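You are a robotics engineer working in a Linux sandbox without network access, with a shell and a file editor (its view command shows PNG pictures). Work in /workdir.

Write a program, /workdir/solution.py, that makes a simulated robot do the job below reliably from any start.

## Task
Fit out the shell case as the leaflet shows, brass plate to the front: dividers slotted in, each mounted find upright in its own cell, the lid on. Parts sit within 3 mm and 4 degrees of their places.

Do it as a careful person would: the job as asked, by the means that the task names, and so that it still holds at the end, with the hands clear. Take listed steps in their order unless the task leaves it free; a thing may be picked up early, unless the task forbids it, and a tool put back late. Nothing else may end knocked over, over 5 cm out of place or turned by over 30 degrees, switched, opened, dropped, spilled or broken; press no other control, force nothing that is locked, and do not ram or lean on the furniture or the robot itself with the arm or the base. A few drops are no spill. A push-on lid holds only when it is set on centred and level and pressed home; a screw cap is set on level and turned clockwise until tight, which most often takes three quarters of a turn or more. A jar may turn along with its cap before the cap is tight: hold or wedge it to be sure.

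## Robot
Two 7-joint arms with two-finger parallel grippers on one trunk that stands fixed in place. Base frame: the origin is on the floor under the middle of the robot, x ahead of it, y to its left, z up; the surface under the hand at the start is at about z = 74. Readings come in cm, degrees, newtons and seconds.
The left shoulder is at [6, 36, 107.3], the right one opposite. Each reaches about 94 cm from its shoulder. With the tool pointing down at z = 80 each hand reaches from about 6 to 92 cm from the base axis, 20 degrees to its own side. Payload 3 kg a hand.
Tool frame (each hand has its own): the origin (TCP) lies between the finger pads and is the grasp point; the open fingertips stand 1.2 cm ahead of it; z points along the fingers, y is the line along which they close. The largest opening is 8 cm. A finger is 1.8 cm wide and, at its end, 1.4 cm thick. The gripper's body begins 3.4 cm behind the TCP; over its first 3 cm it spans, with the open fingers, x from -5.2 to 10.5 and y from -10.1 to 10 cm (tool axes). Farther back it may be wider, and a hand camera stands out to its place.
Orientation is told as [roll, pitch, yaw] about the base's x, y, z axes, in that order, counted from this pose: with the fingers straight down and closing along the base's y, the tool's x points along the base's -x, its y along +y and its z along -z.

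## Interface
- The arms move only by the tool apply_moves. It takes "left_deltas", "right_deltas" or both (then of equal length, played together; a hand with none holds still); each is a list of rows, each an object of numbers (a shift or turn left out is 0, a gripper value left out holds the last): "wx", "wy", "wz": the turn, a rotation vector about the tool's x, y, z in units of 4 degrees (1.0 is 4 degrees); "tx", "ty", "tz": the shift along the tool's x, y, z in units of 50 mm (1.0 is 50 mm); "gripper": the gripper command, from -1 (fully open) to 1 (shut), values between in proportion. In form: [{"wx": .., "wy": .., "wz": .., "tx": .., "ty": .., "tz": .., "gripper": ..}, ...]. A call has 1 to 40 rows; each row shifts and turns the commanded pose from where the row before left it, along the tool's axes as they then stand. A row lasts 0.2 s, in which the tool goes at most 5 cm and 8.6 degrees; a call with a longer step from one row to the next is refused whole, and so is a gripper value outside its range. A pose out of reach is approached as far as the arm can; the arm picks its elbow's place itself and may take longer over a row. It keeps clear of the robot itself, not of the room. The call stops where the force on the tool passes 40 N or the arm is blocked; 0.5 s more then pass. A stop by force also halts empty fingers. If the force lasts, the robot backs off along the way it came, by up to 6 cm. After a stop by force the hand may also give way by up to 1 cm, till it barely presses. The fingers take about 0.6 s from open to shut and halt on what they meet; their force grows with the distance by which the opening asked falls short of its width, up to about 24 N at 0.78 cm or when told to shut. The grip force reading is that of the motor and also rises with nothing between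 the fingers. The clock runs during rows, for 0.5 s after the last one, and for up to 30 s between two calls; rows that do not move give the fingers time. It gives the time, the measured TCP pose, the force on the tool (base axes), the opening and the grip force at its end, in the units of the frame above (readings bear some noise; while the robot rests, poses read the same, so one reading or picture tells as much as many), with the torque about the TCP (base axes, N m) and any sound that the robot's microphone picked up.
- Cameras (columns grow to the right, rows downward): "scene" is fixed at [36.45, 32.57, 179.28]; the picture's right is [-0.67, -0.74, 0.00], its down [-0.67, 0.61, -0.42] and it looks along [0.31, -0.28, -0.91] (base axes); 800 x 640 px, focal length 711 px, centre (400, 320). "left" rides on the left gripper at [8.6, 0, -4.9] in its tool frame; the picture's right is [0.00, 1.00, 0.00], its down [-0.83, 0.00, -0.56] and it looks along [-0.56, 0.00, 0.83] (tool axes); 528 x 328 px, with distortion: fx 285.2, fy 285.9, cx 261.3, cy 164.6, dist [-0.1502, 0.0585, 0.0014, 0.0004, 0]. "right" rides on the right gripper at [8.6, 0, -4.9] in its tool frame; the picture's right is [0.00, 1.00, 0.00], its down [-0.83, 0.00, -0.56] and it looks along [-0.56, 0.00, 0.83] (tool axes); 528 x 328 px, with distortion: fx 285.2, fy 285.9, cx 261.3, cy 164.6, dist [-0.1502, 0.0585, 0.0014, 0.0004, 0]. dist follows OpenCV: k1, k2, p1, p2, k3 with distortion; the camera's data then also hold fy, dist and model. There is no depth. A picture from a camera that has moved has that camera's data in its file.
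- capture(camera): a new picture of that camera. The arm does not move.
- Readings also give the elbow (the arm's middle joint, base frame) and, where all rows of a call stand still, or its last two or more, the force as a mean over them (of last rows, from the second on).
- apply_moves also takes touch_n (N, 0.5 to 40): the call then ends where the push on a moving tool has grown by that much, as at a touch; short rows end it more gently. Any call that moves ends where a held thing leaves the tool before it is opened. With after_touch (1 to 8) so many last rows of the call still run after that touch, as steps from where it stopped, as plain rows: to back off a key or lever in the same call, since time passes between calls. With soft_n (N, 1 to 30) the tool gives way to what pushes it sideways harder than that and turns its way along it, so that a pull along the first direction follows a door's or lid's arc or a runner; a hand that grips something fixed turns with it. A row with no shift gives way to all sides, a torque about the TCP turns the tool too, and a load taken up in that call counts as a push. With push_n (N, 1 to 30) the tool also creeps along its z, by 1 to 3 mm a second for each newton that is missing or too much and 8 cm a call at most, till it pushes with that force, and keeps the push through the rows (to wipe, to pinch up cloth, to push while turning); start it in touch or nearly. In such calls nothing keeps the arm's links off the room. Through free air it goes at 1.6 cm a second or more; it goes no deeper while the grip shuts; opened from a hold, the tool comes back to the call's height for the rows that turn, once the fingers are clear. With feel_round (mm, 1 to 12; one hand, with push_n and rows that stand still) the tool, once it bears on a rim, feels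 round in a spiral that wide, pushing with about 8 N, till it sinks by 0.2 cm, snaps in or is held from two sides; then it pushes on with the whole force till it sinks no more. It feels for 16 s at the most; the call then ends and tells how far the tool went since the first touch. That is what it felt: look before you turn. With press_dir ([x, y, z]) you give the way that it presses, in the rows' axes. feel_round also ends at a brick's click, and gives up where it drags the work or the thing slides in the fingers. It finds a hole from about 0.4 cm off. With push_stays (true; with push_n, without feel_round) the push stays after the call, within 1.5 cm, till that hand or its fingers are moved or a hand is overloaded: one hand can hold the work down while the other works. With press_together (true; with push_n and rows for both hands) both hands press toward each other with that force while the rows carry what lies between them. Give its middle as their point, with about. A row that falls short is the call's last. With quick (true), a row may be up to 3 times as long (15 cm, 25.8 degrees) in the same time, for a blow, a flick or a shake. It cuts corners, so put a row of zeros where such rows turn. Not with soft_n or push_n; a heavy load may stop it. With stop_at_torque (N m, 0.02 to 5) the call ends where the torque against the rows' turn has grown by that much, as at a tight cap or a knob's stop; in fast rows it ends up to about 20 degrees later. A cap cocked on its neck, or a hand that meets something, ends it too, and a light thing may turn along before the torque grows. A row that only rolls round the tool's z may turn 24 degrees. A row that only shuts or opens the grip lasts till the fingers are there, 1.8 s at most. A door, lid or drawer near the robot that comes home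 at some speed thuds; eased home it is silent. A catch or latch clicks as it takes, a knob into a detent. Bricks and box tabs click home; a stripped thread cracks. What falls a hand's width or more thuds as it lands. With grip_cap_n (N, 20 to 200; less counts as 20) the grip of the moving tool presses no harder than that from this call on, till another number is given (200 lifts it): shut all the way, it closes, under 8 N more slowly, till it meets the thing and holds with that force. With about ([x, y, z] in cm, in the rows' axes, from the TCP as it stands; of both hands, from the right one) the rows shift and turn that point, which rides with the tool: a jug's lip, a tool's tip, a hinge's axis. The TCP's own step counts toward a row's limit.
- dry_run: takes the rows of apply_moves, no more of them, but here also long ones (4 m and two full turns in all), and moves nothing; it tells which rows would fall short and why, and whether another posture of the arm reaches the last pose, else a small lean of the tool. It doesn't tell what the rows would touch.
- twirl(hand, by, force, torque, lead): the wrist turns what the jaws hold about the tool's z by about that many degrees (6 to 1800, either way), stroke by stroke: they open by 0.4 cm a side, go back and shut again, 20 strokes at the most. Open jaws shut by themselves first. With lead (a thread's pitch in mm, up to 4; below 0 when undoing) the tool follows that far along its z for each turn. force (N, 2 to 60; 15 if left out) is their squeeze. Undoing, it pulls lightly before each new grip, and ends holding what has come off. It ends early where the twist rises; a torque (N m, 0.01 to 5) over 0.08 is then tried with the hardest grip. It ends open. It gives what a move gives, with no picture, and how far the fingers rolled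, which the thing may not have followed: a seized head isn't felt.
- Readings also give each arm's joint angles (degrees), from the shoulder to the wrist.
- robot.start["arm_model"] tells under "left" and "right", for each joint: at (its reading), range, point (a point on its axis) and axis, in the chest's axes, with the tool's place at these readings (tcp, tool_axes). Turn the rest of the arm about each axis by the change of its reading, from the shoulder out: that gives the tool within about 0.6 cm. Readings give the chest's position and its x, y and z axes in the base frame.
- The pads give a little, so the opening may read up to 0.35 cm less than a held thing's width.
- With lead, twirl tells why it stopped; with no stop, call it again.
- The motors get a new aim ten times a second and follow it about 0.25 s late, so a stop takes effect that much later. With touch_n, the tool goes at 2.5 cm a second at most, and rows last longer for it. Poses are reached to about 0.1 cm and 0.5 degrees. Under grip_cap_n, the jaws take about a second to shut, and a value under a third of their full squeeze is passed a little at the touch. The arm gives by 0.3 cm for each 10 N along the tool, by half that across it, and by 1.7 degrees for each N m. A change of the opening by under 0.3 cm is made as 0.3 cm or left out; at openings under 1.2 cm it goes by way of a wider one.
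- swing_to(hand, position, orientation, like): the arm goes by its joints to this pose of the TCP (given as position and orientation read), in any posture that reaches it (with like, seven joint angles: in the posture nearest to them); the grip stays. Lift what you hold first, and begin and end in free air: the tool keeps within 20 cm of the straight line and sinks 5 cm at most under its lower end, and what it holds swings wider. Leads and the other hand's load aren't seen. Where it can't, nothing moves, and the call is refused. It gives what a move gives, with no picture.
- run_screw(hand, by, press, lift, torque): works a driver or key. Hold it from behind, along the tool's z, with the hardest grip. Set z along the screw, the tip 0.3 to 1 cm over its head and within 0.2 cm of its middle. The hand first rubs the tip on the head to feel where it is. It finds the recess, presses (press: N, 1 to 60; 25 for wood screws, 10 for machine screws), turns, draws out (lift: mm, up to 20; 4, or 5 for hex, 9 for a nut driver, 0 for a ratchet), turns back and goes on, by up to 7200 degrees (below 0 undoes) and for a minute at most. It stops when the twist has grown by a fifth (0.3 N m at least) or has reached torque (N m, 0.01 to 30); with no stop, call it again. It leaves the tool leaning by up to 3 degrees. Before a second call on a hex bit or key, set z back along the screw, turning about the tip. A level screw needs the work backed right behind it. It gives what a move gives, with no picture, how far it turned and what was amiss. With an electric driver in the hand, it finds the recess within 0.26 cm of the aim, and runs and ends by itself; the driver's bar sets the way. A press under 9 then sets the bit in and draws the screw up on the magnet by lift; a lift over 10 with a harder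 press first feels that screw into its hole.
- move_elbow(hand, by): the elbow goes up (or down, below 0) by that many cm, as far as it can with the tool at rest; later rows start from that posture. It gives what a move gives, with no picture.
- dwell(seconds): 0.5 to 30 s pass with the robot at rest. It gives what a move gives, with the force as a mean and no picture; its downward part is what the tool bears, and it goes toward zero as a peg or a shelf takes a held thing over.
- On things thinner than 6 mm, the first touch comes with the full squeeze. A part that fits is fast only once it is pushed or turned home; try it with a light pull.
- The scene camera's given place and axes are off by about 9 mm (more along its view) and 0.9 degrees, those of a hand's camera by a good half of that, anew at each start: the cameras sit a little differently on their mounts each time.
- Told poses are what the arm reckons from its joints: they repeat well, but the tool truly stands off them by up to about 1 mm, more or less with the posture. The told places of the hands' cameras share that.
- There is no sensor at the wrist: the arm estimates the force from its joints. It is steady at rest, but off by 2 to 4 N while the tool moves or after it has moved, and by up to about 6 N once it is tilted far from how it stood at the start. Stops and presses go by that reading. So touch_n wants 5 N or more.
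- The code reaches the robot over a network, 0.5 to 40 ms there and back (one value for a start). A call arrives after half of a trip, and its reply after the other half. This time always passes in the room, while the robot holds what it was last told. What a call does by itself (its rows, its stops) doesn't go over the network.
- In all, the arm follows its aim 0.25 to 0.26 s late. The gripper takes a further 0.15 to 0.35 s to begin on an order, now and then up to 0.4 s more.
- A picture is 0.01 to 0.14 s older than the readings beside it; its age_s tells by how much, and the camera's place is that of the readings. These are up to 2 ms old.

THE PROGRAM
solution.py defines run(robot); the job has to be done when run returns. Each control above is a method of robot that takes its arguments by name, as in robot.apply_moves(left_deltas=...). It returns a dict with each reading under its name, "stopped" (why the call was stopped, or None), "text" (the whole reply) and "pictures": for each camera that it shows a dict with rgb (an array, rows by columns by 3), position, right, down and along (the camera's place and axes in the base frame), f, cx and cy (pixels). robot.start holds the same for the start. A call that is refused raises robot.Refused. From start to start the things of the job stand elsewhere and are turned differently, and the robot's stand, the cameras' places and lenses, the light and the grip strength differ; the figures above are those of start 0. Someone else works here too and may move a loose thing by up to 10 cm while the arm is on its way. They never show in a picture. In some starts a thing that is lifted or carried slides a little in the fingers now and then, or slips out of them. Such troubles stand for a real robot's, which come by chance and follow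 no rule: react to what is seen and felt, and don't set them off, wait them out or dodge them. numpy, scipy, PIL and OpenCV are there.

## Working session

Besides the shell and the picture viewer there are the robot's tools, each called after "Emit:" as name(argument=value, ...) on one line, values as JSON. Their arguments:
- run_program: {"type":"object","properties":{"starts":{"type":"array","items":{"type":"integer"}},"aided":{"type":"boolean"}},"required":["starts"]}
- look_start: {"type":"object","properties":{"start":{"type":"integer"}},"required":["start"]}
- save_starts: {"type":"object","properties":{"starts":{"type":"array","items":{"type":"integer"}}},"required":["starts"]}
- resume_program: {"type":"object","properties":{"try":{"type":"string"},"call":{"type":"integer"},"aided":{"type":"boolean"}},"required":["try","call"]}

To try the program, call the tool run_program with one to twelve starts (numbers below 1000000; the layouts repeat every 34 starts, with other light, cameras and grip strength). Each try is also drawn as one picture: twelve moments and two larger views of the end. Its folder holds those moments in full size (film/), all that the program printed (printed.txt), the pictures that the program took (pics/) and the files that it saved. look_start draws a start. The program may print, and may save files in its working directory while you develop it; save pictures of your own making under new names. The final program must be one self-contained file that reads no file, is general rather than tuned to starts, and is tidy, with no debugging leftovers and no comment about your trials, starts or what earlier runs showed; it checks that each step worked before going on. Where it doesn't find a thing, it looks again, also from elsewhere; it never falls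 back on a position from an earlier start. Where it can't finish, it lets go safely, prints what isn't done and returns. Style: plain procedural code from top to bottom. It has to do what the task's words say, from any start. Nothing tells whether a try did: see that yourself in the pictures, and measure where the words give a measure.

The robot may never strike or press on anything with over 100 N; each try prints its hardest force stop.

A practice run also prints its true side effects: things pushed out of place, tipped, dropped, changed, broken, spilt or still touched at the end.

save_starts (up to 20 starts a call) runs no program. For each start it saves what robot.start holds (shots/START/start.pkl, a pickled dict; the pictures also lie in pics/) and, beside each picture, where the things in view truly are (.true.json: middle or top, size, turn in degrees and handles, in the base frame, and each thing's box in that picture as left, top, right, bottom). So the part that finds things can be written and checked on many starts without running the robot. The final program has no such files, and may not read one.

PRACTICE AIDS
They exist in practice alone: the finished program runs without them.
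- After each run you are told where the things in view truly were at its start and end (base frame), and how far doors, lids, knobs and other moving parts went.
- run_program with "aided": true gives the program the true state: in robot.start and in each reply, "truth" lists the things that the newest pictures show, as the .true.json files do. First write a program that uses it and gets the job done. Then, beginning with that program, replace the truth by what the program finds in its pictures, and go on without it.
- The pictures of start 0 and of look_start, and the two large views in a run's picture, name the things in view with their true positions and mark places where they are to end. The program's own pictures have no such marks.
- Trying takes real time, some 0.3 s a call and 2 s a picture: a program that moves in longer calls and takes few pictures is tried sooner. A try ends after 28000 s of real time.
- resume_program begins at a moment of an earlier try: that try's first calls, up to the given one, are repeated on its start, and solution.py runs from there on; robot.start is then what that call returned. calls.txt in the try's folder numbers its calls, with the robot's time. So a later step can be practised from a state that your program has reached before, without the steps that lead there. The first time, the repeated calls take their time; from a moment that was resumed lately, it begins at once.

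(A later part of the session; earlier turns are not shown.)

```bash
cd /workdir && cat src/d_vision.py src/e_parts.py
```

```text
# ---------------------------------------------------------------- cameras

def tints(colours):
    """Shares of red, green and blue."""
    return (colours + 4) / (colours.sum(-1, keepdims=True) + 12)


def warmth(colours):
    return tints(colours) @ np.float32([1, 0, -1])


def view_of(picture, camera, tool=None, gap=MAX_GAP):
    axes = np.array([picture["right"], picture["down"], picture["along"]], float).T
    told = pose_of(picture["position"], Rotation.from_matrix(axes).as_matrix())
    return {"camera": camera, "told": told, "pose": nudged(told, world["mount"][camera]),
            "image": picture["rgb"].astype(np.float32) * world["gains"][camera],
            "focal": np.array([picture["f"], picture.get("fy", picture["f"])], float),
            "centre": np.array([picture["cx"], picture["cy"]], float),
            "dist": np.array(picture.get("dist", np.zeros(5)), float), "tool": tool, "gap": gap}


def look(camera):
    picture = world["robot"].capture(camera=camera)["pictures"][camera]
    if camera == "scene":
        return view_of(picture, camera)
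    return view_of(picture, camera, tool_now(camera), reading(camera, "finger_gap"))


def project(view, points, camera_pose=None):
    """Pixels of points; those behind or far beside the camera land outside the picture."""
    local = carried(inverse(view["pose"] if camera_pose is None else camera_pose), points)
    depth = np.maximum(local[..., 2], 0.01)
    x, y = np.clip(local[..., 0] / depth, -1.5, 1.5), np.clip(local[..., 1] / depth, -1.5, 1.5)
    k1, k2, p1, p2, k3 = view["dist"]
    r2 = x * x + y * y
    radial = 1 + r2 * (k1 + r2 * (k2 + r2 * k3))
    bent = np.stack([x * radial + 2 * p1 * x * y + p2 * (r2 + 2 * x * x),
                     y * radial + p1 * (r2 + 2 * y * y) + 2 * p2 * x * y], -1)
    return bent * view["focal"] + view["centre"]


def sample(image, pixels):
    """The image's values at an array of pixels, rows by columns by 2."""
    return cv2.remap(image, pixels.astype(np.float32), None, cv2.INTER_LINEAR, borderMode=cv2.BORDER_REPLICATE)


def open_pixels(view):
    """Mask of the pixels that the hand's own fingers do not cover."""
    if "open" not in view:
        mask = np.ones(view["image"].shape[:2], np.uint8)
        if view["tool"] is not None:
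            for side in (-1, 1):
                for low, high in (((-0.1, 1.55, 1.35), (-0.1, 1.55, -0.7)), ((-0.1, 1.55, -0.6), (0.6, 2.8, -3.0))):
                    corners = [(x, side * (view["gap"] / 2 + y), z)
                               for x in (-1.1, 1.1) for inner, outer, z in (low, high) for y in (inner, outer)]
                    pixels = project(view, carried(view["tool"], corners))
                    cv2.fillConvexPoly(mask, cv2.convexHull(pixels.astype(np.int32)), 0)
        mask[:3], mask[-3:], mask[:, :3], mask[:, -3:] = 0, 0, 0, 0
        view["open"] = cv2.erode(mask, np.ones((5, 5), np.uint8)).astype(np.float32)
    return view["open"]


def in_sight(view, pixels):
    return sample(open_pixels(view), pixels.reshape(-1, 1, 2) if pixels.ndim == 2 else pixels).reshape(pixels.shape[:-1]) > 0.9


def plane_points(pose, half, grain):
    """A grid on the pose's xy plane: rows follow its y, columns its x."""
    xs, ys = (np.arange(-round(h / grain), round(h / grain) + 1) * grain for h in half)
    x, y = np.meshgrid(xs, ys)
    return carried(pose, np.stack([x, y, 0 * x], -1))


def top_view(view, points):
    """The colours at a grid of points, and which of them are in sight."""
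    pixels = project(view, points)
    return sample(view["image"], pixels), in_sight(view, pixels)


def looking_at(target, distance, yaw=0.0, lean=0.0):
    """The tool pose whose camera has the target in the middle of its picture."""
    pose = tool_pose(target, yaw, lean)
    return pose @ pose_of(-CAMERA_PLACE - distance * CAMERA_AXIS)


# ---------------------------------------------------------------- fitting outlines

def edge(points, along, outward, colour):
    """Outline samples: point, direction, outward direction, and the colour that rises outward."""
    points = np.atleast_2d(points)
    return np.hstack([points] + [np.broadcast_to(v, points.shape) for v in (along, outward, colour)])


def straight_edge(middle, along, half, outward, colour, spacing=0.4):
    steps = np.linspace(-half, half, max(2, int(2 * half / spacing) + 1))
    return edge(np.asarray(middle, float) + np.outer(steps, along), along, outward, colour)


def hidden(points, eye, boxes):
    """Which points lie behind one of the boxes, each a pose of its middle and half sizes."""
    behind = np.zeros(len(points), bool)
    for pose, half in boxes:
        start, end = carried(inverse(pose), eye), carried(inverse(pose), points)
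        with np.errstate(divide="ignore", invalid="ignore"):
            low, high = ((side * (np.array(half) - 0.03) - start) / (end - start) for side in (-1, 1))
        enter, leave = np.minimum(low, high).max(1), np.maximum(low, high).min(1)
        behind |= (enter < leave) & (enter < 1) & (leave > 0)
    return behind


def find_edges(view, pose, outline, width):
    """Seeks each outline sample in the picture, across its edge and within width pixels."""
    edges = outline(carried(inverse(pose), view["pose"][:3, 3]))
    edges = edges[~hidden(carried(pose, edges[:, :3]), view["pose"][:3, 3], view.get("screens", []))]
    points = edges[:, :3]
    pixels, ahead, outside = (project(view, carried(pose, points + 0.02 * v)) for v in (0, edges[:, 3:6], edges[:, 6:9]))
    along = unit(ahead - pixels)
    normals = along[:, ::-1] * (-1, 1)
    normals *= np.where(((outside - pixels) * normals).sum(1) < 0, -1, 1)[:, None]
    keep = in_sight(view, pixels)
    edges, pixels, along, normals = edges[keep], pixels[keep], along[keep], normals[keep]
    if not keep.any():
        return {"points": points[:0], "pixels": pixels, "normals": normals, "found": keep[:0]}
    steps = np.arange(-width - 2, width + 2.01, 0.25)
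    line = pixels[:, None] + steps[:, None] * normals[:, None]
    colours = sum(sample(view["image"], line + k * along[:, None]) for k in (-1.5, -0.5, 0.5, 1.5)) / 4
    values = (np.dstack([colours, 400 * warmth(colours)]) * edges[:, None, 9:]).sum(2)
    rise = 4 * ndimage.gaussian_filter1d(values, 3, axis=1, order=1) * in_sight(view, line)
    peak = (rise[:, 8:-8] >= rise[:, 7:-9]) & (rise[:, 8:-8] > rise[:, 9:-7])
    best = (rise[:, 8:-8] * peak * (1 - 0.5 * (steps[8:-8] / width) ** 2)).argmax(1) + 8
    rows = np.arange(len(best))
    before, top, after = (rise[rows, best + k] for k in (-1, 0, 1))
    offset = steps[best] + 0.125 * np.clip((before - after) / np.minimum(before - 2 * top + after, -1e-6), -2, 2)
    return {"points": edges[:, :3], "pixels": pixels + offset[:, None] * normals, "normals": normals,
            "found": (top > 2.5) & peak[rows, best - 8]}


def fit_outline(views, pose, outline, spread, widths=(12, 6, 3, 2), mount_spread=None, slack=0.0):
    """Moves a part's pose till its outline lies on the pictures' edges.

    spread tells how far each of the six freedoms may be off. With mount_spread the camera's
    place on its hand is fitted too. Gives the pose, the share of the outline in sight that was
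    matched, and how uncertain each freedom remains.
    """
    camera = views[0]["camera"]
    spread = np.r_[spread, np.zeros(6) if mount_spread is None else mount_spread]
    free = np.flatnonzero(spread)
    values = np.zeros(12)

    def misses(values):
        moved = nudged(pose, values[:6])
        return np.concatenate([
            ((project(view, carried(moved, seen["points"]), nudged(view["told"], mount + values[6:]))
              - seen["pixels"]) * seen["normals"]).sum(1) for view, seen in zip(views, sought)])

    mount = world["mount"][camera]
    for width in widths:
        for view in views:
            view["pose"] = nudged(view["told"], mount + values[6:])
        sought = [find_edges(view, nudged(pose, values[:6]), outline, width) for view in views]
        found = np.concatenate([seen["found"] for seen in sought])
        if found.sum() < 8:
            return pose, 0.0, spread[:6]
        miss = misses(values)
        slopes = np.stack([(misses(values + 0.01 * np.eye(12)[k]) - miss) / 0.01 for k in free], 1)
        change = np.zeros(len(free))
        for scale in np.geomspace(width, max(0.5, width / 6), 8):
            weight = found / (1 + ((miss + slopes @ change) / scale) ** 2) ** 2
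            normal = slopes.T @ (weight[:, None] * slopes) + np.diag(spread[free] ** -2)
            change = -np.linalg.solve(normal, slopes.T @ (weight * miss) + values[free] / spread[free] ** 2)
        values[free] += change
    world["mount"][camera] = mount + values[6:]
    doubt = np.zeros(12)
    doubt[free] = np.sqrt(np.diag(np.linalg.inv(normal)))
    return nudged(pose, values[:6]), np.mean(found & (np.abs(misses(values)) < max(1.2, slack))), doubt[:6]


# ---------------------------------------------------------------- the parts' outlines

# Weights of red, green, blue and warmth that rise across an edge.
LESS_TEAL = (1.0, 0.0, -1.0, 0.0)
WARMER = (0.0, 0.0, 0.0, 1.0)
GREENER = (-0.5, 1.0, -0.5, 0.0)
LESS_BLUE = (0.0, 0.0, -1.0, 0.0)
BRIGHTER = (0.4, 0.4, 0.2, 0.0)
DARKER = (-0.3, -0.5, -0.3, 0.0)
ON_TABLE = (0, 0, 3, 2, 2, 0)


def walls():
    """For each wall of an upright box: its axis, its outward direction and its direction."""
    return [(k, side * np.eye(3)[k], np.eye(3)[1 - k]) for k in (0, 1) for side in (-1, 1)]


def box_outline(eye, half, bottom, top, colour, spacing=0.4):
    """The silhouette of an upright box as seen from the eye."""
    edges = []
    for k, outward, along in walls():
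        facing = eye @ outward > half[k]
        edges.append(straight_edge(outward * half[k] + UP * (bottom if facing else top), along,
                                   max(half[1 - k] - 0.4, 0.4 * half[1 - k]), outward, colour, spacing))
        for side in (-1, 1):
            if facing and side * eye @ along < half[1 - k]:
                corner = outward * half[k] + side * along * half[1 - k] + UP * (top + bottom) / 2
                edges.append(straight_edge(corner, UP, 0.35 * (top - bottom), side * along, colour, 0.3))
    return np.vstack(edges)


def opening_outline(eye, half, bottom, top, middles, length):
    """Stretches of the border of what the eye sees through a teal frame."""
    edges = []
    for k, outward, along in walls():
        base = outward * half[k] + UP * (top if eye @ outward > half[k] else bottom)
        edges += [straight_edge(base + along * middle, along, length[1 - k] / 2, -outward, LESS_TEAL)
                  for middle in np.multiply(middles, CELL_PITCH[1 - k])]
    return np.vstack(edges)


def sighted_at(points, eye, height):
    """Where the lines from the eye to the points pass a height."""
    return points + (eye - points) * ((height - points[:, 2]) / (eye[2] - points[:, 2]))[:, None]


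def through_rim(edges, eye, half, height):
    """Those edges that the eye sees through a frame's opening."""
    at_rim = sighted_at(edges[:, :3], eye, height)
    return edges[(edges[:, 2] >= height) | (np.abs(at_rim[:, :2]) < np.array(half) - 0.15).all(1)]


def case_outline(eye):
    inner = opening_outline(eye, CASE_INSIDE, CASE_FLOOR + 0.02, CASE_HEIGHT, (-1, 0, 1), np.array(CELL_PITCH) - 1.4)
    return np.vstack([box_outline(eye, CASE_HALF, 0, CASE_HEIGHT, LESS_TEAL), through_rim(inner, eye, CASE_INSIDE, CASE_HEIGHT)])


def empty_case_outline(eye):
    """The case with the labels on its floor."""
    labels = [straight_edge(np.array([row * CELL_PITCH[0] + LABEL_AHEAD, column * CELL_PITCH[1], CASE_FLOOR])
                            + outward * LABEL_HALF[k], along, LABEL_HALF[1 - k] - 0.25, outward, LESS_BLUE, 0.7)
              for k, outward, along in walls() for row in (-1, 0, 1) for column in (-1, 0, 1)]
    return np.vstack([case_outline(eye), through_rim(np.vstack(labels), eye, CASE_INSIDE, CASE_HEIGHT)])


def lid_outline(eye):
    inside = np.array(CASE_HALF) - LID_FRAME
    inner = opening_outline(eye, inside, 0, LID_TOP, (0,), 2 * inside - 1)
    return np.vstack([box_outline(eye, CASE_HALF, LID_LIP, LID_TOP, LESS_TEAL), through_rim(inner, eye, inside, LID_TOP)])


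def board_outline(eye):
    return box_outline(eye, BOARD_HALF, 0, BOARD_THICK, WARMER, 0.8)


def divider_outline(kind):
    return lambda eye: box_outline(eye, (DIVIDER_THICK / 2, DIVIDER_LENGTH[kind] / 2), 0, DIVIDER_HEIGHT, WARMER, 0.3)


def mount_outline(eye):
    """The silhouette of a find's dark mount."""
    angles = np.radians(np.arange(0, 360, 7.5))
    outward = np.stack([np.cos(angles), np.sin(angles), 0 * angles], 1)
    facing = outward @ eye - MOUNT_RADIUS
    rim = (MOUNT_RADIUS - 0.02) * outward + np.where(facing > 0, 0, MOUNT_HEIGHT)[:, None] * UP
    return edge(rim, np.cross(UP, outward), outward, BRIGHTER)


def shell_corners(name):
    """The corners of a shell's rim, anticlockwise."""
    kind = name.split()[-1]
    corners = np.array(SHELL_RIM[kind if kind in HINGE else name])
    if kind in HINGE:
        corners = np.vstack([corners[:-1], corners[:0:-1] * (1, -1)])
    if name in FIVEFOLD:
        corners = np.vstack([corners @ turned(UP * 72 * k)[:2, :2].T for k in range(5)])
    return np.c_[corners, np.full(len(corners), RIM_HEIGHT)]


def find_outline(name):
    """A find as seen from above: the shell's rim, and the mount where it shows beyond that."""
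    if name == "white sand dollar":
        return mount_outline
    corners = shell_corners(name)
    colour = GREENER if "scallop" in name else DARKER
    rim = [straight_edge((a + b) / 2, unit(b - a), 0.35 * np.linalg.norm(b - a), np.cross(unit(b - a), UP), colour, 0.1)
           for a, b in zip(corners, np.roll(corners, -1, 0))]

    def outline(eye):
        mount = mount_outline(eye)
        level = sighted_at(mount[:, :3], eye, RIM_HEIGHT)
        inside = [cv2.pointPolygonTest(corners[:, :2].astype(np.float32), (x, y), True) for x, y, _ in level.tolist()]
        return np.vstack(rim + [mount[np.array(inside) < -0.12]])
    return outline


def ring_colours(view, pose, height, radii):
    """The colours on rings round a find's middle at every half degree, and their places as x + iy."""
    places = np.outer(radii, np.exp(1j * np.radians(np.arange(0, 360, 0.5))))
    points = np.stack([places.real, places.imag, np.full(places.shape, height)], -1)
    return top_view(view, carried(pose, points))[0], places


def shell_turn(view, name, pose):
    """By about how much a find is turned against the given pose, from a view from above."""
    kind = name.split()[-1]
    if kind in HINGE:
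        radii = np.arange(0.5, 1.35, 0.025)
        colours, places = ring_colours(view, pose, 1.7, radii)
        shade = ndimage.gaussian_filter(np.log(colours.sum(-1) + 1), (1, 3), mode=("nearest", "wrap"))
        slope = np.gradient(shade, radii, axis=0) + 1j * np.gradient(shade, np.radians(0.5), axis=1) / radii[:, None]
        seen = -slope ** 2 / (np.abs(slope) ** 2 + np.median(np.abs(slope)) ** 2)
        ribs = (places - HINGE[kind]) / places
        expected = (ribs / np.abs(ribs)) ** 2 * (np.abs(places - HINGE[kind]) > 0.7)
    elif name == "white sand dollar":
        colours, places = ring_colours(view, pose, 1.8, np.arange(0.4, 1.0, 0.025))
        seen = ndimage.grey_closing(colours.sum(-1), (1, 31), mode="wrap") - colours.sum(-1)
        expected = np.cos(5 * (np.angle(places) - np.radians(PETAL_ANGLE)))
    else:
        colours, places = ring_colours(view, pose, RIM_HEIGHT, np.arange(0.3, 1.8, 0.025))
        low, high = np.percentile(colours.max(-1), (12, 88))
        seen = np.clip(4 * (colours.max(-1) - low) / (high - low) - 0.8, 0, 1)
        corners = shell_corners(name) @ (1, 1j, 0)
        expected = np.abs(places) < np.interp(np.angle(places), np.angle(corners), np.abs(corners), period=2 * np.pi)
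    match = np.fft.ifft(np.fft.fft(seen) * np.fft.fft(expected).conj()).real.sum(0)
    return wrapped(0.5 * match.argmax(), 72 if name in FIVEFOLD else 360)


def fit_find(view, name, pose, tilt=0.0):
    """A find's pose from a view from above, and the share of its outline that was matched."""
    outline = find_outline(name)
    pose = fit_outline([view], pose, mount_outline, (0, 0, 0, 1, 1, 0), (12, 6, 4))[0]
    for widths in ((5, 3), (3, 2, 1.5)):
        pose = nudged(pose, (0, 0, shell_turn(view, name, pose), 0, 0, 0))
        pose, share, _ = fit_outline([view], pose, outline, (tilt, tilt, 4 * (outline is not mount_outline), 1, 1, 0.05), widths)
    return pose, share
```

```bash
cd /workdir && cat src/f_survey.py old_case_part.txt src/dbg.py; cat t11.py
```

```text
# ---------------------------------------------------------------- searching the table

WORK_MIDDLE, WORK_HALF = (70.0, 0.0), (30.0, 66.0)


def table_map(view, height, grain):
    """The work area at this height as seen from above: points, colours, and what is in sight."""
    points = plane_points(flat_pose((*WORK_MIDDLE, height)), WORK_HALF, grain)
    return (points, *top_view(view, points))


def is_teal(colours):
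    red, green, blue = np.moveaxis(tints(colours), -1, 0)
    return (blue - red > 0.05) & (green - red > 0.05) & (np.abs(blue - green) < 0.09)


def pattern_scores(values, grain, half, patterns, yaws):
    """For each point of a map, how well it matches all patterns of (x, y) at best, and at which yaw."""
    local = plane_points(np.eye(4), (half, half), grain)
    best, best_yaw = np.full(values.shape, -np.inf), np.zeros(values.shape)
    for yaw in yaws:
        x, y, _ = np.moveaxis(local @ turned(UP * yaw), -1, 0)
        score = np.min([cv2.filter2D(values.astype(np.float32), -1, pattern.astype(np.float32),
                                     borderType=cv2.BORDER_CONSTANT) for pattern in patterns(x, y)], 0)
        best_yaw[score > best], best = yaw, np.maximum(score, best)
    return best, best_yaw


def evenly(mask):
    return mask / mask.sum()


def peaks(scores, points, least, spacing, count):
    """Indices of the highest scores that lie apart from each other."""
    scores, found = scores.copy(), []
    while len(found) < count and scores.max() > least:
        found.append(np.unravel_index(scores.argmax(), scores.shape))
        scores[np.linalg.norm(points - points[found[-1]], axis=-1) < spacing] = -np.inf
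    return found


def frame_pattern(x, y):
    beyond = np.maximum(np.abs(x) - CASE_HALF[0], np.abs(y) - CASE_HALF[1])
    return [evenly((beyond < 0.2) & (beyond > -1.8)) - evenly((beyond < -4) | ((beyond > 1.5) & (beyond < 2.5)))]


def spot_frames(view):
    """Rough poses of the teal frames in a view, under "case" and "lid"; the lid has a knob."""
    points, colours, seen = table_map(view, TABLE + 2.3, 0.4)
    scores, yaws = pattern_scores(is_teal(colours) & seen, 0.4, 19, frame_pattern, range(-90, 90, 3))
    frames = {}
    for index in peaks(scores, points, 0.45, 15, 2):
        pose = flat_pose((*points[index][:2], TABLE), yaws[index])
        tint = tints(top_view(view, plane_points(at_height(pose, TABLE + 4), (2.4, 2.4), 0.15))[0])
        brass = (tint[..., 2] < 0.75 * np.median(tint[..., 2])) & (tint[..., 1] > 0.65 * tint[..., 0])
        frames.setdefault("lid" if brass.mean() > 0.02 else "case", pose)
    return frames


def spot_finds(view, names):
    """Rough poses of those of the named finds that a view shows."""
    points, colours, seen = table_map(view, TABLE + 2.2, 0.2)
    plain = seen & ~is_teal(colours)
    if plain.sum() < 100:
        return {}
    value = colours.max(-1)
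    level = np.percentile(value[plain], 60)
    dark = np.clip((0.57 - value / level) / 0.15, 0, 1) * plain
    radius = np.linalg.norm(plane_points(np.eye(4), (3.2, 3.2), 0.2), axis=-1)

    def mean(values, inner, outer):
        return cv2.filter2D(values.astype(np.float32), -1, evenly((radius >= inner) & (radius < outer)))

    shell = mean(colours * (1.02 - dark)[..., None], 0, 1) / mean(1.02 - dark, 0, 1)[..., None]
    looks = np.dstack([tints(shell)[..., ::2], shell.max(-1) / level, mean(dark, 1.1, 2.1), mean(dark, 2.6, 3.1)])
    found = {}
    for name in names:
        likeness = -(((looks - FIND_LOOKS[name]) / LOOKS_SPREAD) ** 2).sum(-1) - 99 * (mean(seen, 0, 1.5) < 0.9)
        for index in peaks(likeness, points, -14, 3, 4):
            pose = flat_pose((*points[index][:2], TABLE + BOARD_THICK))
            width = pixels_for(view, pose, 1.2)
            pose, share, _ = fit_outline([view], pose, mount_outline, (0, 0, 0, 1, 1, 0), (width, width / 2, 3),
                                         slack=width / 6)
            if share > (0.2 if "scallop" in name else 0.5):
                found[name] = pose
                break
    return found


def pixels_for(view, pose, length):
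    return length * view["focal"][0] / np.linalg.norm(pose[:3, 3] - view["pose"][:3, 3])


def spot_dividers(view, kind):
    """Poses of the dividers of a kind that stand upright in a view."""
    half = DIVIDER_LENGTH[kind] / 2

    def patterns(x, y):
        line, ends = (np.abs(x) < 0.35) & (np.abs(y) < half), (np.abs(x) < 0.35) & (np.abs(np.abs(y) - half - 1.2) < 0.9)
        return [evenly(line) - 0.7 * evenly((np.abs(y) < half) & (np.abs(x - side) < 0.3)) - 0.3 * evenly(ends)
                for side in (-2.4, 2.4)]

    points, colours, seen = table_map(view, TABLE + 2.4, 0.25)
    grey = np.where(seen, np.clip((0.125 - warmth(colours)) / 0.04, 0, 1) * (warmth(colours) > 0), 0.5)
    scores, yaws = pattern_scores(grey - 0.5, 0.25, 14, patterns, np.arange(-90, 90, 2.0))
    found = []
    for index in peaks(scores, points, 0.5, 3.5, 14):
        pose = flat_pose((*points[index][:2], TABLE + BOARD_THICK), yaws[index])
        if all(abs((inverse(other) @ pose)[0, 3]) > 2.5 or apart(other, pose)[0] > 2 * half for other in found):
            width = pixels_for(view, pose, 1.2)
            pose, share, _ = fit_outline([view], pose, divider_outline(kind), (0, 0, 2, 1, 1, 0), (width, width / 2, 3, 2))
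            print(kind, scores[index].round(2), ps(pose), round(share, 2))
            if share > 0.6:
                found.append(pose)
    return found


def board_pattern(x, y):
    beyond = np.maximum(np.abs(x) - BOARD_HALF[0], np.abs(y) - BOARD_HALF[1])
    return [evenly((beyond < 0) & (beyond > -2)) - evenly((beyond > 0) & (beyond < 2))]


def spot_boards(view):
    """Poses of the pale boards in a view."""
    points, colours, seen = table_map(view, TABLE + BOARD_THICK, 0.4)
    pale = np.clip((0.21 - warmth(colours)) / 0.03, -1, 1) * (seen & (warmth(colours) > 0.1))
    scores, yaws = pattern_scores(pale, 0.4, 25, board_pattern, np.arange(-90, 90, 2.0))
    poses = [flat_pose((*points[index][:2], TABLE), yaws[index]) for index in peaks(scores, points, 0.6, 20, 2)]
    fits = [fit_outline([view], pose, board_outline, ON_TABLE) for pose in poses]
    return [pose for pose, share, _ in fits if share > 0.4]
# ---------------------------------------------------------------- the case

WARMER = (1.0, 0.0, -1.0)
LESS_BLUE = (0.0, 0.0, -1.0)
ANY_CHANGE = (0.0, 0.0, 0.0)


def walls():
    """For each wall of an upright box: its axis, its outward direction and its direction."""
    return [(k, side * np.eye(3)[k], np.eye(3)[1 - k]) for k in (0, 1) for side in (-1, 1)]


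def case_outline(eye, labels=False):
    """The borders of the case's teal walls as seen from the eye, and of the floor's labels."""
    outer, inner = [], []
    for k, outward, along in walls():
        height = CASE_HEIGHT if eye @ outward < CASE_HALF[k] else 0.0
        outer.append(straight_edge(outward * CASE_HALF[k] + UP * height, along, CASE_HALF[1 - k] - 0.4, outward, WARMER))
        base = outward * (CASE_INSIDE[k] + 0.04) + UP * CASE_FLOOR
        if eye @ outward > CASE_INSIDE[k]:
            base = outward * CASE_INSIDE[k] + UP * CASE_HEIGHT
        for cell in (-1, 0, 1):
            pitch = CELL_PITCH[1 - k]
            inner.append(straight_edge(base + along * cell * pitch, along, pitch / 2 - 0.7, -outward, WARMER))
            for row in (-1, 0, 1) if labels else ():
                middle = (row * CELL_PITCH[0] + LABEL_AHEAD, cell * CELL_PITCH[1], CASE_FLOOR)
                inner.append(straight_edge(middle + outward * LABEL_HALF[k], along, LABEL_HALF[1 - k] - 0.25,
                                           outward, LESS_BLUE, 0.7))
    inner = np.vstack(inner)
    at_rim = inner[:, :3] + (eye - inner[:, :3]) * ((CASE_HEIGHT - inner[:, 2]) / (eye[2] - inner[:, 2]))[:, None]
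    shown = (inner[:, 2] == CASE_HEIGHT) | (np.abs(at_rim[:, :2]) < np.array(CASE_INSIDE) - 0.15).all(1)
    return np.vstack(outer + [inner[shown]])


def empty_case_outline(eye):
    return case_outline(eye, labels=True)


ON_TABLE = (0, 0, 3, 2, 2, 0)


def reachable_look(hand, target, distance, yaw, lean):
    """A pose that looks at the target, leaned and drawn back as far as the arm's reach asks."""
    pose = looking_at(target, distance, yaw, lean)
    back = unit((SHOULDER[hand] - pose[:3, 3]) * (1, 1, 0))
    for _ in range(40):
        if spare_reach(hand, pose) > 1.5:
            break
        pose = shifted(pose, 0.7 * back)
    return pose


def calibrate(hand):
    """Finds how the hand's camera truly sits, from several views of the empty case."""
    middle = world["case"][:3, 3] + 2 * UP
    turn = -SIDE[hand] * 90
    views = []
    for shift, distance, yaw, lean in (((-3, 0, 0), 25, 0, 12), ((1, 0, 0), 21, 0, -18), ((-5, 0, 0), 16, turn / 3, 0),
                                       ((0, -turn / 30, 0), 25, turn, 10), ((0, 0, 0), 21, turn * 1.4, -15)):
        move(hand, reachable_look(hand, middle + shift, distance, yaw, lean), rest=3)
        views.append(look(hand))
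    case, _, _ = fit_outline(views[:1], world["case"], case_outline, ON_TABLE, (30, 20, 12, 6))
    mount_spread = (0.6, 0.6, 0.6, 0.5, 0.5, 0.5)
    case, _, _ = fit_outline(views, case, case_outline, ON_TABLE, (14, 8, 4), mount_spread)
    case, share, _ = fit_outline(views, case, empty_case_outline, (0, 0, 3, 2, 2, 0.01), (2, 1.5), mount_spread)
    world["case"] = case
    return share




# ---- development shim
import pickle as _pk
_n = [0]
_look = look
def look(camera):
    r = world["robot"].capture(camera=camera)
    picture = r["pictures"][camera]
    v = view_of(picture, camera) if camera == "scene" else view_of(picture, camera, tool_now(camera), reading(camera, "finger_gap"))
    _n[0] += 1
    v["n"] = _n[0]
    world["truth"] = r.get("truth")
    keep = {k: x for k, x in world.items() if k not in ("robot", "reply")}
    _pk.dump(dict(picture=picture, camera=camera, tool=v["tool"], gap=v["gap"], world=keep, time=world["reply"]["time"]), open("v%03d.pkl" % _n[0], "wb"))
    return v
np.set_printoptions(precision=2, suppress=True, linewidth=160)
def ps(T):
    t, y = tilt_and_yaw(T)
    return "[%.2f %.2f %.2f | y %.2f t %.2f %.2f]" % (*T[:3, 3], y, t[0], t[1])
def st(h, tag=""):
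    print(tag, h, "t=%.0f" % world["reply"]["time"], ps(tool_now(h) @ pose_of((0, 0, 0), TOOL_DOWN)), "F", reading(h, "wrist_force"), "gap", reading(h, "finger_gap"), reading(h, "grasp_force"), (world["reply"]["stopped"] or "")[:60], [v for k, v in world["reply"].items() if "sound" in k or "heard" in k] or "")
def truths(name, src=None):
    return [t for t in (src or world.get("truth") or []) if name in t["name"]]
def pt(name):
    for t in truths(name): print("    T", t["name"], t["centre"], t["yaw"], t["tilt"])
def begin(robot):
    world.update(robot=robot, reply=robot.start, mount={c: np.zeros(6) for c in ("left", "right", "scene")}, gains={c: np.ones(3, np.float32) for c in ("left", "right", "scene")})
    world["aim"] = {h: tool_now(h) for h in SIDE}
from data import *
import time
for r,n,v in views('overview'):
    kind=world['tag'].split()[0]; T=world['T0']
    print(r,n,world['tag'],[(t['centre'][:2],t['yaw']+90) for t in T if kind+' div' in t['name'] or (kind=='overview' and 'shell board' in t['name'])])
    t0=time.process_time()
    if kind=='overview':
        for b in spot_boards(v): print('   board',ps(b),fit_outline([v],b,board_outline,ON_TABLE,(2,))[1])
        kind='short'
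    spot_dividers(v,kind)
print(time.process_time()-t0)
for s in (4,12,22,35):
    v,T=shot(s); print(s,[(t['centre'][:2],t['yaw']+90) for t in T if ' div' in t['name'] or 'board' in t['name']],[ps(b) for b in spot_boards(v)]); spot_dividers(v,'long'); spot_dividers(v,'short')
```

```bash
cd /workdir; cat data.py dv.py; cat e3.py; cat e6.py
```

```text
"""offline access to recorded views, white-balanced and with final calibration"""
from dv import *
import dv, tr
FELT=np.array([170,157,122.])
RUNS=['runs/010_start16','runs/011_start1','runs/011_start8','runs/011_start64']
NAMES=["pink scallop","green sea glass","white sand dollar","brown cockle","orange starfish","purple scallop","blue sea glass","beige whelk","yellow cockle"]
_g={}
def gain_of(v,case):
    col,seen=top_view(v,plane_points(shifted(case,UP*1.2),(6,7),0.3)); g=FELT/np.median(col[seen],0); return (g/g.mean()).astype(np.float32)
def getw(r,n):
    if r not in _g:
        N=len(glob.glob(r+'/v*.pkl')); getv(r,N); case=world['case']; mount=dict(world['mount']); g={}
        for k in range(1,N+1):
            v=getv(r,k)
            if v['camera'] not in g:
                v['pose']=nudged(v['told'],mount[v['camera']]); c=case if v['camera']!='scene' else spot_frames(v)['case']
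                g[v['camera']]=gain_of(v,c)
        _g[r]=g
    v=getv(r,n); v['image']=v['image']*_g[r][v['camera']]; return v
def views(prefix,runs=RUNS):
    for r in runs:
        for n in range(1,len(glob.glob(r+'/v*.pkl'))+1):
            getv(r,n)
            if prefix in world['tag']: yield r,n,getw(r,n)
def true_find(name,T=None):
    t=[x for x in (T or world['truth']) if name in x['name']]
    return t[0] if t else None
def find_pose(t): return flat_pose(t['centre'][:2]+[t['centre'][2]-t['size'][2]/2],t['yaw']+90)
def shot(s):
    world.update(mount={c: np.zeros(6) for c in ("left", "right", "scene")}, gains={c: np.ones(3, np.float32) for c in ("left", "right", "scene")})
    v=view_of(tr.start(s)['pictures']['scene'],'scene'); T=tr.truth(s); f=spot_frames(v)
    S=sorted([t for t in T if 'short' in t['name']],key=lambda t:t['centre'][0])
    if 'case' not in f: return None,T
    c,sh,_=fit_outline([v],f['case'],case_outline,(0,0,3,2,2,0),(10,6,3,2))
    t=[x for x in T if x['name']=='shell case']
    if sh<0.6 or not t: return None,T
    if sh>0.85: v['image']*=gain_of(v,c)
    v['told']=v['pose']=flat_pose(t[0]['centre'][:2]+[74],0)@inverse(c)@v['pose']
    return v,T
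import pickle,glob,sys,cv2,numpy as np
def ps(T):
    t, y = tilt_and_yaw(T)
    return "[%.2f %.2f %.2f | y %.2f t %.2f %.2f]" % (*T[:3, 3], y, t[0], t[1])
def lib():
    g={"ps":ps}
    for f in sorted(glob.glob('/workdir/src/[a-z]_*.py')): exec(compile(open(f).read(),f,'exec'),g)
    return g
globals().update({k:v for k,v in lib().items() if not k.startswith('__')})
np.set_printoptions(precision=2, suppress=True, linewidth=160)
def rundir(r): return glob.glob('/workdir/runs/%03d_*'%r)[0] if isinstance(r,int) else r
def getv(r,n):
    d=pickle.load(open('%s/v%03d.pkl'%(rundir(r),n),'rb'))
    world.clear(); world.update(d['world'])
    v=view_of(d['picture'],d['camera'],d['tool'],d['gap']); v['time']=d['time']; return v
def bgr(v): return np.clip(v['image'],0,255).astype(np.uint8)[:,:,::-1].copy()
def ps(T):
    t, y = tilt_and_yaw(T)
    return "[%.2f %.2f %.2f | y %.2f t %.2f %.2f]" % (*T[:3, 3], y, t[0], t[1])
def overlay(v,items,scale=2):
    im=cv2.resize(bgr(v),None,fx=scale,fy=scale,interpolation=cv2.INTER_CUBIC)
    for pose,outline in items:
        s=find_edges(v,pose,outline,2)
        if not len(s['found']): continue
        u=project(v,carried(pose,s['points'])); m=np.abs(((u-s['pixels'])*s['normals']).sum(1))
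        for p,ok in zip(u,s['found']&(m<1.2)):
            cv2.circle(im,tuple(np.round(((p+.5)*scale-.5)*8).astype(int).tolist()),10,(0,255,0) if ok else (0,0,255),-1,cv2.LINE_AA,3)
    return im
def tile(ims,cols,out='/workdir/v/a.png',labels=None):
    h=max(i.shape[0] for i in ims); w=max(i.shape[1] for i in ims)
    ims=[cv2.copyMakeBorder(i,0,h-i.shape[0],0,w-i.shape[1],0) for i in ims]
    for i,l in zip(ims,labels or []): cv2.putText(i,str(l),(4,16),0,0.55,(0,255,255),2)
    while len(ims)%cols: ims.append(np.zeros_like(ims[0]))
    cv2.imwrite(out,np.vstack([np.hstack(ims[i:i+cols]) for i in range(0,len(ims),cols)]))
if __name__=='__main__':
    r=sys.argv[1]; r=int(r) if r.isdigit() else r; sc=float(sys.argv[2]); ns=[int(a) for a in sys.argv[4:]]
    tile([cv2.resize(bgr(getv(r,n)),None,fx=sc,fy=sc,interpolation=cv2.INTER_CUBIC if sc>1 else cv2.INTER_AREA) for n in ns],int(sys.argv[3]),labels=ns)
def park(h): move(h, at_height(world["aim"][h], max(92,world["aim"][h][2,3])), tool_pose([42, SIDE[h]*40, 100]))
def see_case(h, yaw=0):
    move(h, at_height(world["aim"][h], max(84,world["aim"][h][2,3])), reachable_look(h, world["case"][:3,3]+[-1,0,2], 24, yaw, 12), rest=3)
    v = look(h); c, s, d = fit_outline([v], world["case"], case_outline, ON_TABLE, (20,12,6,3,2)); world["case"] = c; print("case", v["n"], ps(c), round(s,2), d); return v
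def insert(h, goal, hold, end, L):
    # goal: seated divider pose, hold: tool in divider frame, end: +1/-1 the end that goes in first
    def P(z, tilt, along):
        piv = pose_of([0, end*L/2, 0])
        return goal @ pose_of([0, end*along, z]) @ piv @ pose_of((0,0,0), turned([-end*tilt,0,0])) @ inverse(piv) @ hold
    move(h, P(4.2, 2, -0.15), step=2.5); settle(h, P(4.2,2,-0.15)); st(h,"above"); v=look(h)
    print(move(h, P(2.8, 2, -0.15), step=0.2, touch_n=6)); st(h,"end in")
    print(move(h, P(2.8, 2, 0.12), step=0.05)); st(h,"pushed")
    print(move(h, P(2.7, 0, 0.15), step=0.1, turn=0.3, touch_n=6)); st(h,"level"); look(h); pt("divider")
    print(move(h, P(-0.1, 0, 0.10), step=0.15, touch_n=7)); st(h,"down"); print("   goal", ps(P(0,0,0)))
    if tool_now(h)[2,3] > P(0,0,0)[2,3]+0.3:
        z = tool_now(h)[2,3]-P(0,0,0)[2,3]
        for a in (0.0,0.2,-0.1,0.3,-0.2):
            move(h, P(z-0.2,0,a), step=0.03); st(h,"wiggle")
        print(move(h, P(-0.1, 0, 0.0), step=0.15, touch_n=7)); st(h,"down")
    set_gap(h, 1.6); st(h,"open")
    see_case(h); pt("divider"); pt("case")
def run(robot):
    begin(robot); T = robot.start["truth"]
    world["case"] = flat_pose([73.3, 9.0, 74], 1)
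    for h in SIDE: park(h)
    for h in ("right","left"):
        print(h, calibrate(h), world["mount"][h], ps(world["case"]))
        if h=="right": park(h)
    h="left"; see_case(h)
    for t, x in zip(sorted(truths("long div", T), key=lambda t:t["centre"][0]), (3.1,-3.1)):
        D = flat_pose(t["centre"][:2]+[74.8], t["yaw"]+90)
        hold = tool_pose([0, 3.2 if x>0 else 0, 2.8], -90)
        G = D @ hold
        for lean in np.arange(0,20,1.0):
            G = D @ pose_of(hold[:3,3]) @ pose_of((0,0,0), turned([0,-lean,0])@hold[:3,:3])
            if spare_reach(h, at_height(G,81))>0.6: break
        print("lean", lean, spare_reach(h,G))
        set_gap(h,2.4); move(h, at_height(G,88), at_height(G,81), rest=3); look(h); move(h, G, step=1); settle(h,G); st(h,"at"); look(h)
        set_gap(h,0); st(h,"shut"); look(h); pt("long"); pt("board")
        move(h, at_height(world["aim"][h],79), step=0.3); st(h,"lift"); look(h); pt("long"); pt("board")
        move(h, at_height(world["aim"][h],82.3), step=1)
        goal = world["case"] @ flat_pose([x,0,1.2])
        print("reach", spare_reach(h, goal@hold))
        move(h, at_height(goal@hold,82.8), step=2.5)
        insert(h, goal, hold, 1, 21.3)
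    park(h); h="right"; see_case(h)
    for t, y in zip(sorted(truths("short div", T), key=lambda t:t["centre"][0]), (3.5,-3.5)):
        D = flat_pose(t["centre"][:2]+[74.8], t["yaw"]+90)
        hold = tool_pose([0, -5.0 if y>0 else -1.7, 2.8], 90)
        for lean in np.arange(0,20,1.0):
            G = D @ pose_of(hold[:3,3]) @ pose_of((0,0,0), turned([0,-lean,0])@hold[:3,:3])
            if spare_reach(h, at_height(G,81))>0.6: break
        print("lean", lean, spare_reach(h,G))
        set_gap(h,2.4); move(h, at_height(G,88), at_height(G,81), rest=3); look(h); move(h, G, step=1); settle(h,G); st(h,"at"); look(h)
        set_gap(h,0); st(h,"shut"); look(h); pt("short"); pt("board")
        move(h, at_height(world["aim"][h],79), step=0.3); st(h,"lift"); look(h); pt("short"); pt("board")
        move(h, at_height(world["aim"][h],82.3), step=1)
        goal = world["case"] @ flat_pose([0,y,1.2],-90)
        print("reach", spare_reach(h, goal@hold))
        move(h, at_height(goal@hold,82.8), step=2.5)
        insert(h, goal, hold, -1, 18.9)
    park(h)
def park(h): move(h, at_height(world["aim"][h], max(92,world["aim"][h][2,3])), tool_pose([42, SIDE[h]*40, 100]))
def over(h, p, height):
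    now = tool_angles(h, world["aim"][h])[1]
    best=None
    for yaw in range(-180,181,15):
        P = tool_pose(np.array(p)+UP*height, yaw, 22) @ pose_of(-CAMERA_PLACE)
        if spare_reach(h,P)>2:
            c=abs(tool_angles(h,P)[1]-now)
            if best is None or c<best[0]: best=(c,P)
    return best[1]
def shot(h,P,tag):
    move(h, at_height(world["aim"][h],max(world["aim"][h][2,3],P[2,3],82)), at_height(P,max(P[2,3],82)), P, rest=3); world["tag"]=tag; v=look(h); pass
def run(robot):
    begin(robot)
    for h in SIDE: park(h)
    world["tag"]="scene"; f=spot_frames(look("scene")); T=world["truth"]; world["T0"]=T
    world["case"] = f["case"]
    for h,kind in (("right","short"),("left","long")):
        world["tag"]="cal"; print(h, calibrate(h), world["mount"][h], ps(world["case"]))
        if h=="right":
            F=[t for t in T if t["name"].startswith("mounted") and "board" not in t["name"]]
            m=np.mean([t["centre"] for t in F],0)
            shot(h, reachable_look(h,m,34,0,12), "overview")
            for t in sorted(F,key=lambda t:t["centre"][0]):
                shot(h, over(h,t["centre"][:2]+[76],12), "top "+t["name"])
            for t in F[:9:3]:
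                set_gap(h,5)
                P=tool_pose(t["centre"][:2]+[80.5],38)
                if spare_reach(h,P)>0: shot(h,P,"hover "+t["name"])
        else:
            t=[t for t in T if "case lid" in t["name"]][0]
            shot(h, reachable_look(h,t["centre"],27,0,12), "lid")
            shot(h, tool_pose(t["centre"][:2]+[82],t["yaw"]%90-45), "lid hover")
        Ds=sorted(truths(kind+" div",T), key=lambda t:t["centre"][0])
        m=np.mean([t["centre"] for t in Ds],0)
        set_gap(h,8)
        shot(h, reachable_look(h,m,24,0,0), kind+" overview")
        shot(h, reachable_look(h,m,18,0,-5), kind+" overview")
        set_gap(h,2.2)
        for t in Ds:
            D = flat_pose(t["centre"][:2]+[74.8], t["yaw"]+90)
            for lean in np.arange(0,35,1.0):
                G = D @ pose_of([0,SIDE[h]*2,6]) @ pose_of((0,0,0), turned([0,-lean,0])@tool_pose([0,0,0],-SIDE[h]*90)[:3,:3])
                if spare_reach(h,G)>0.4: break
            shot(h,G,kind+" hover %d"%lean)
        set_gap(h,8); park(h)
```

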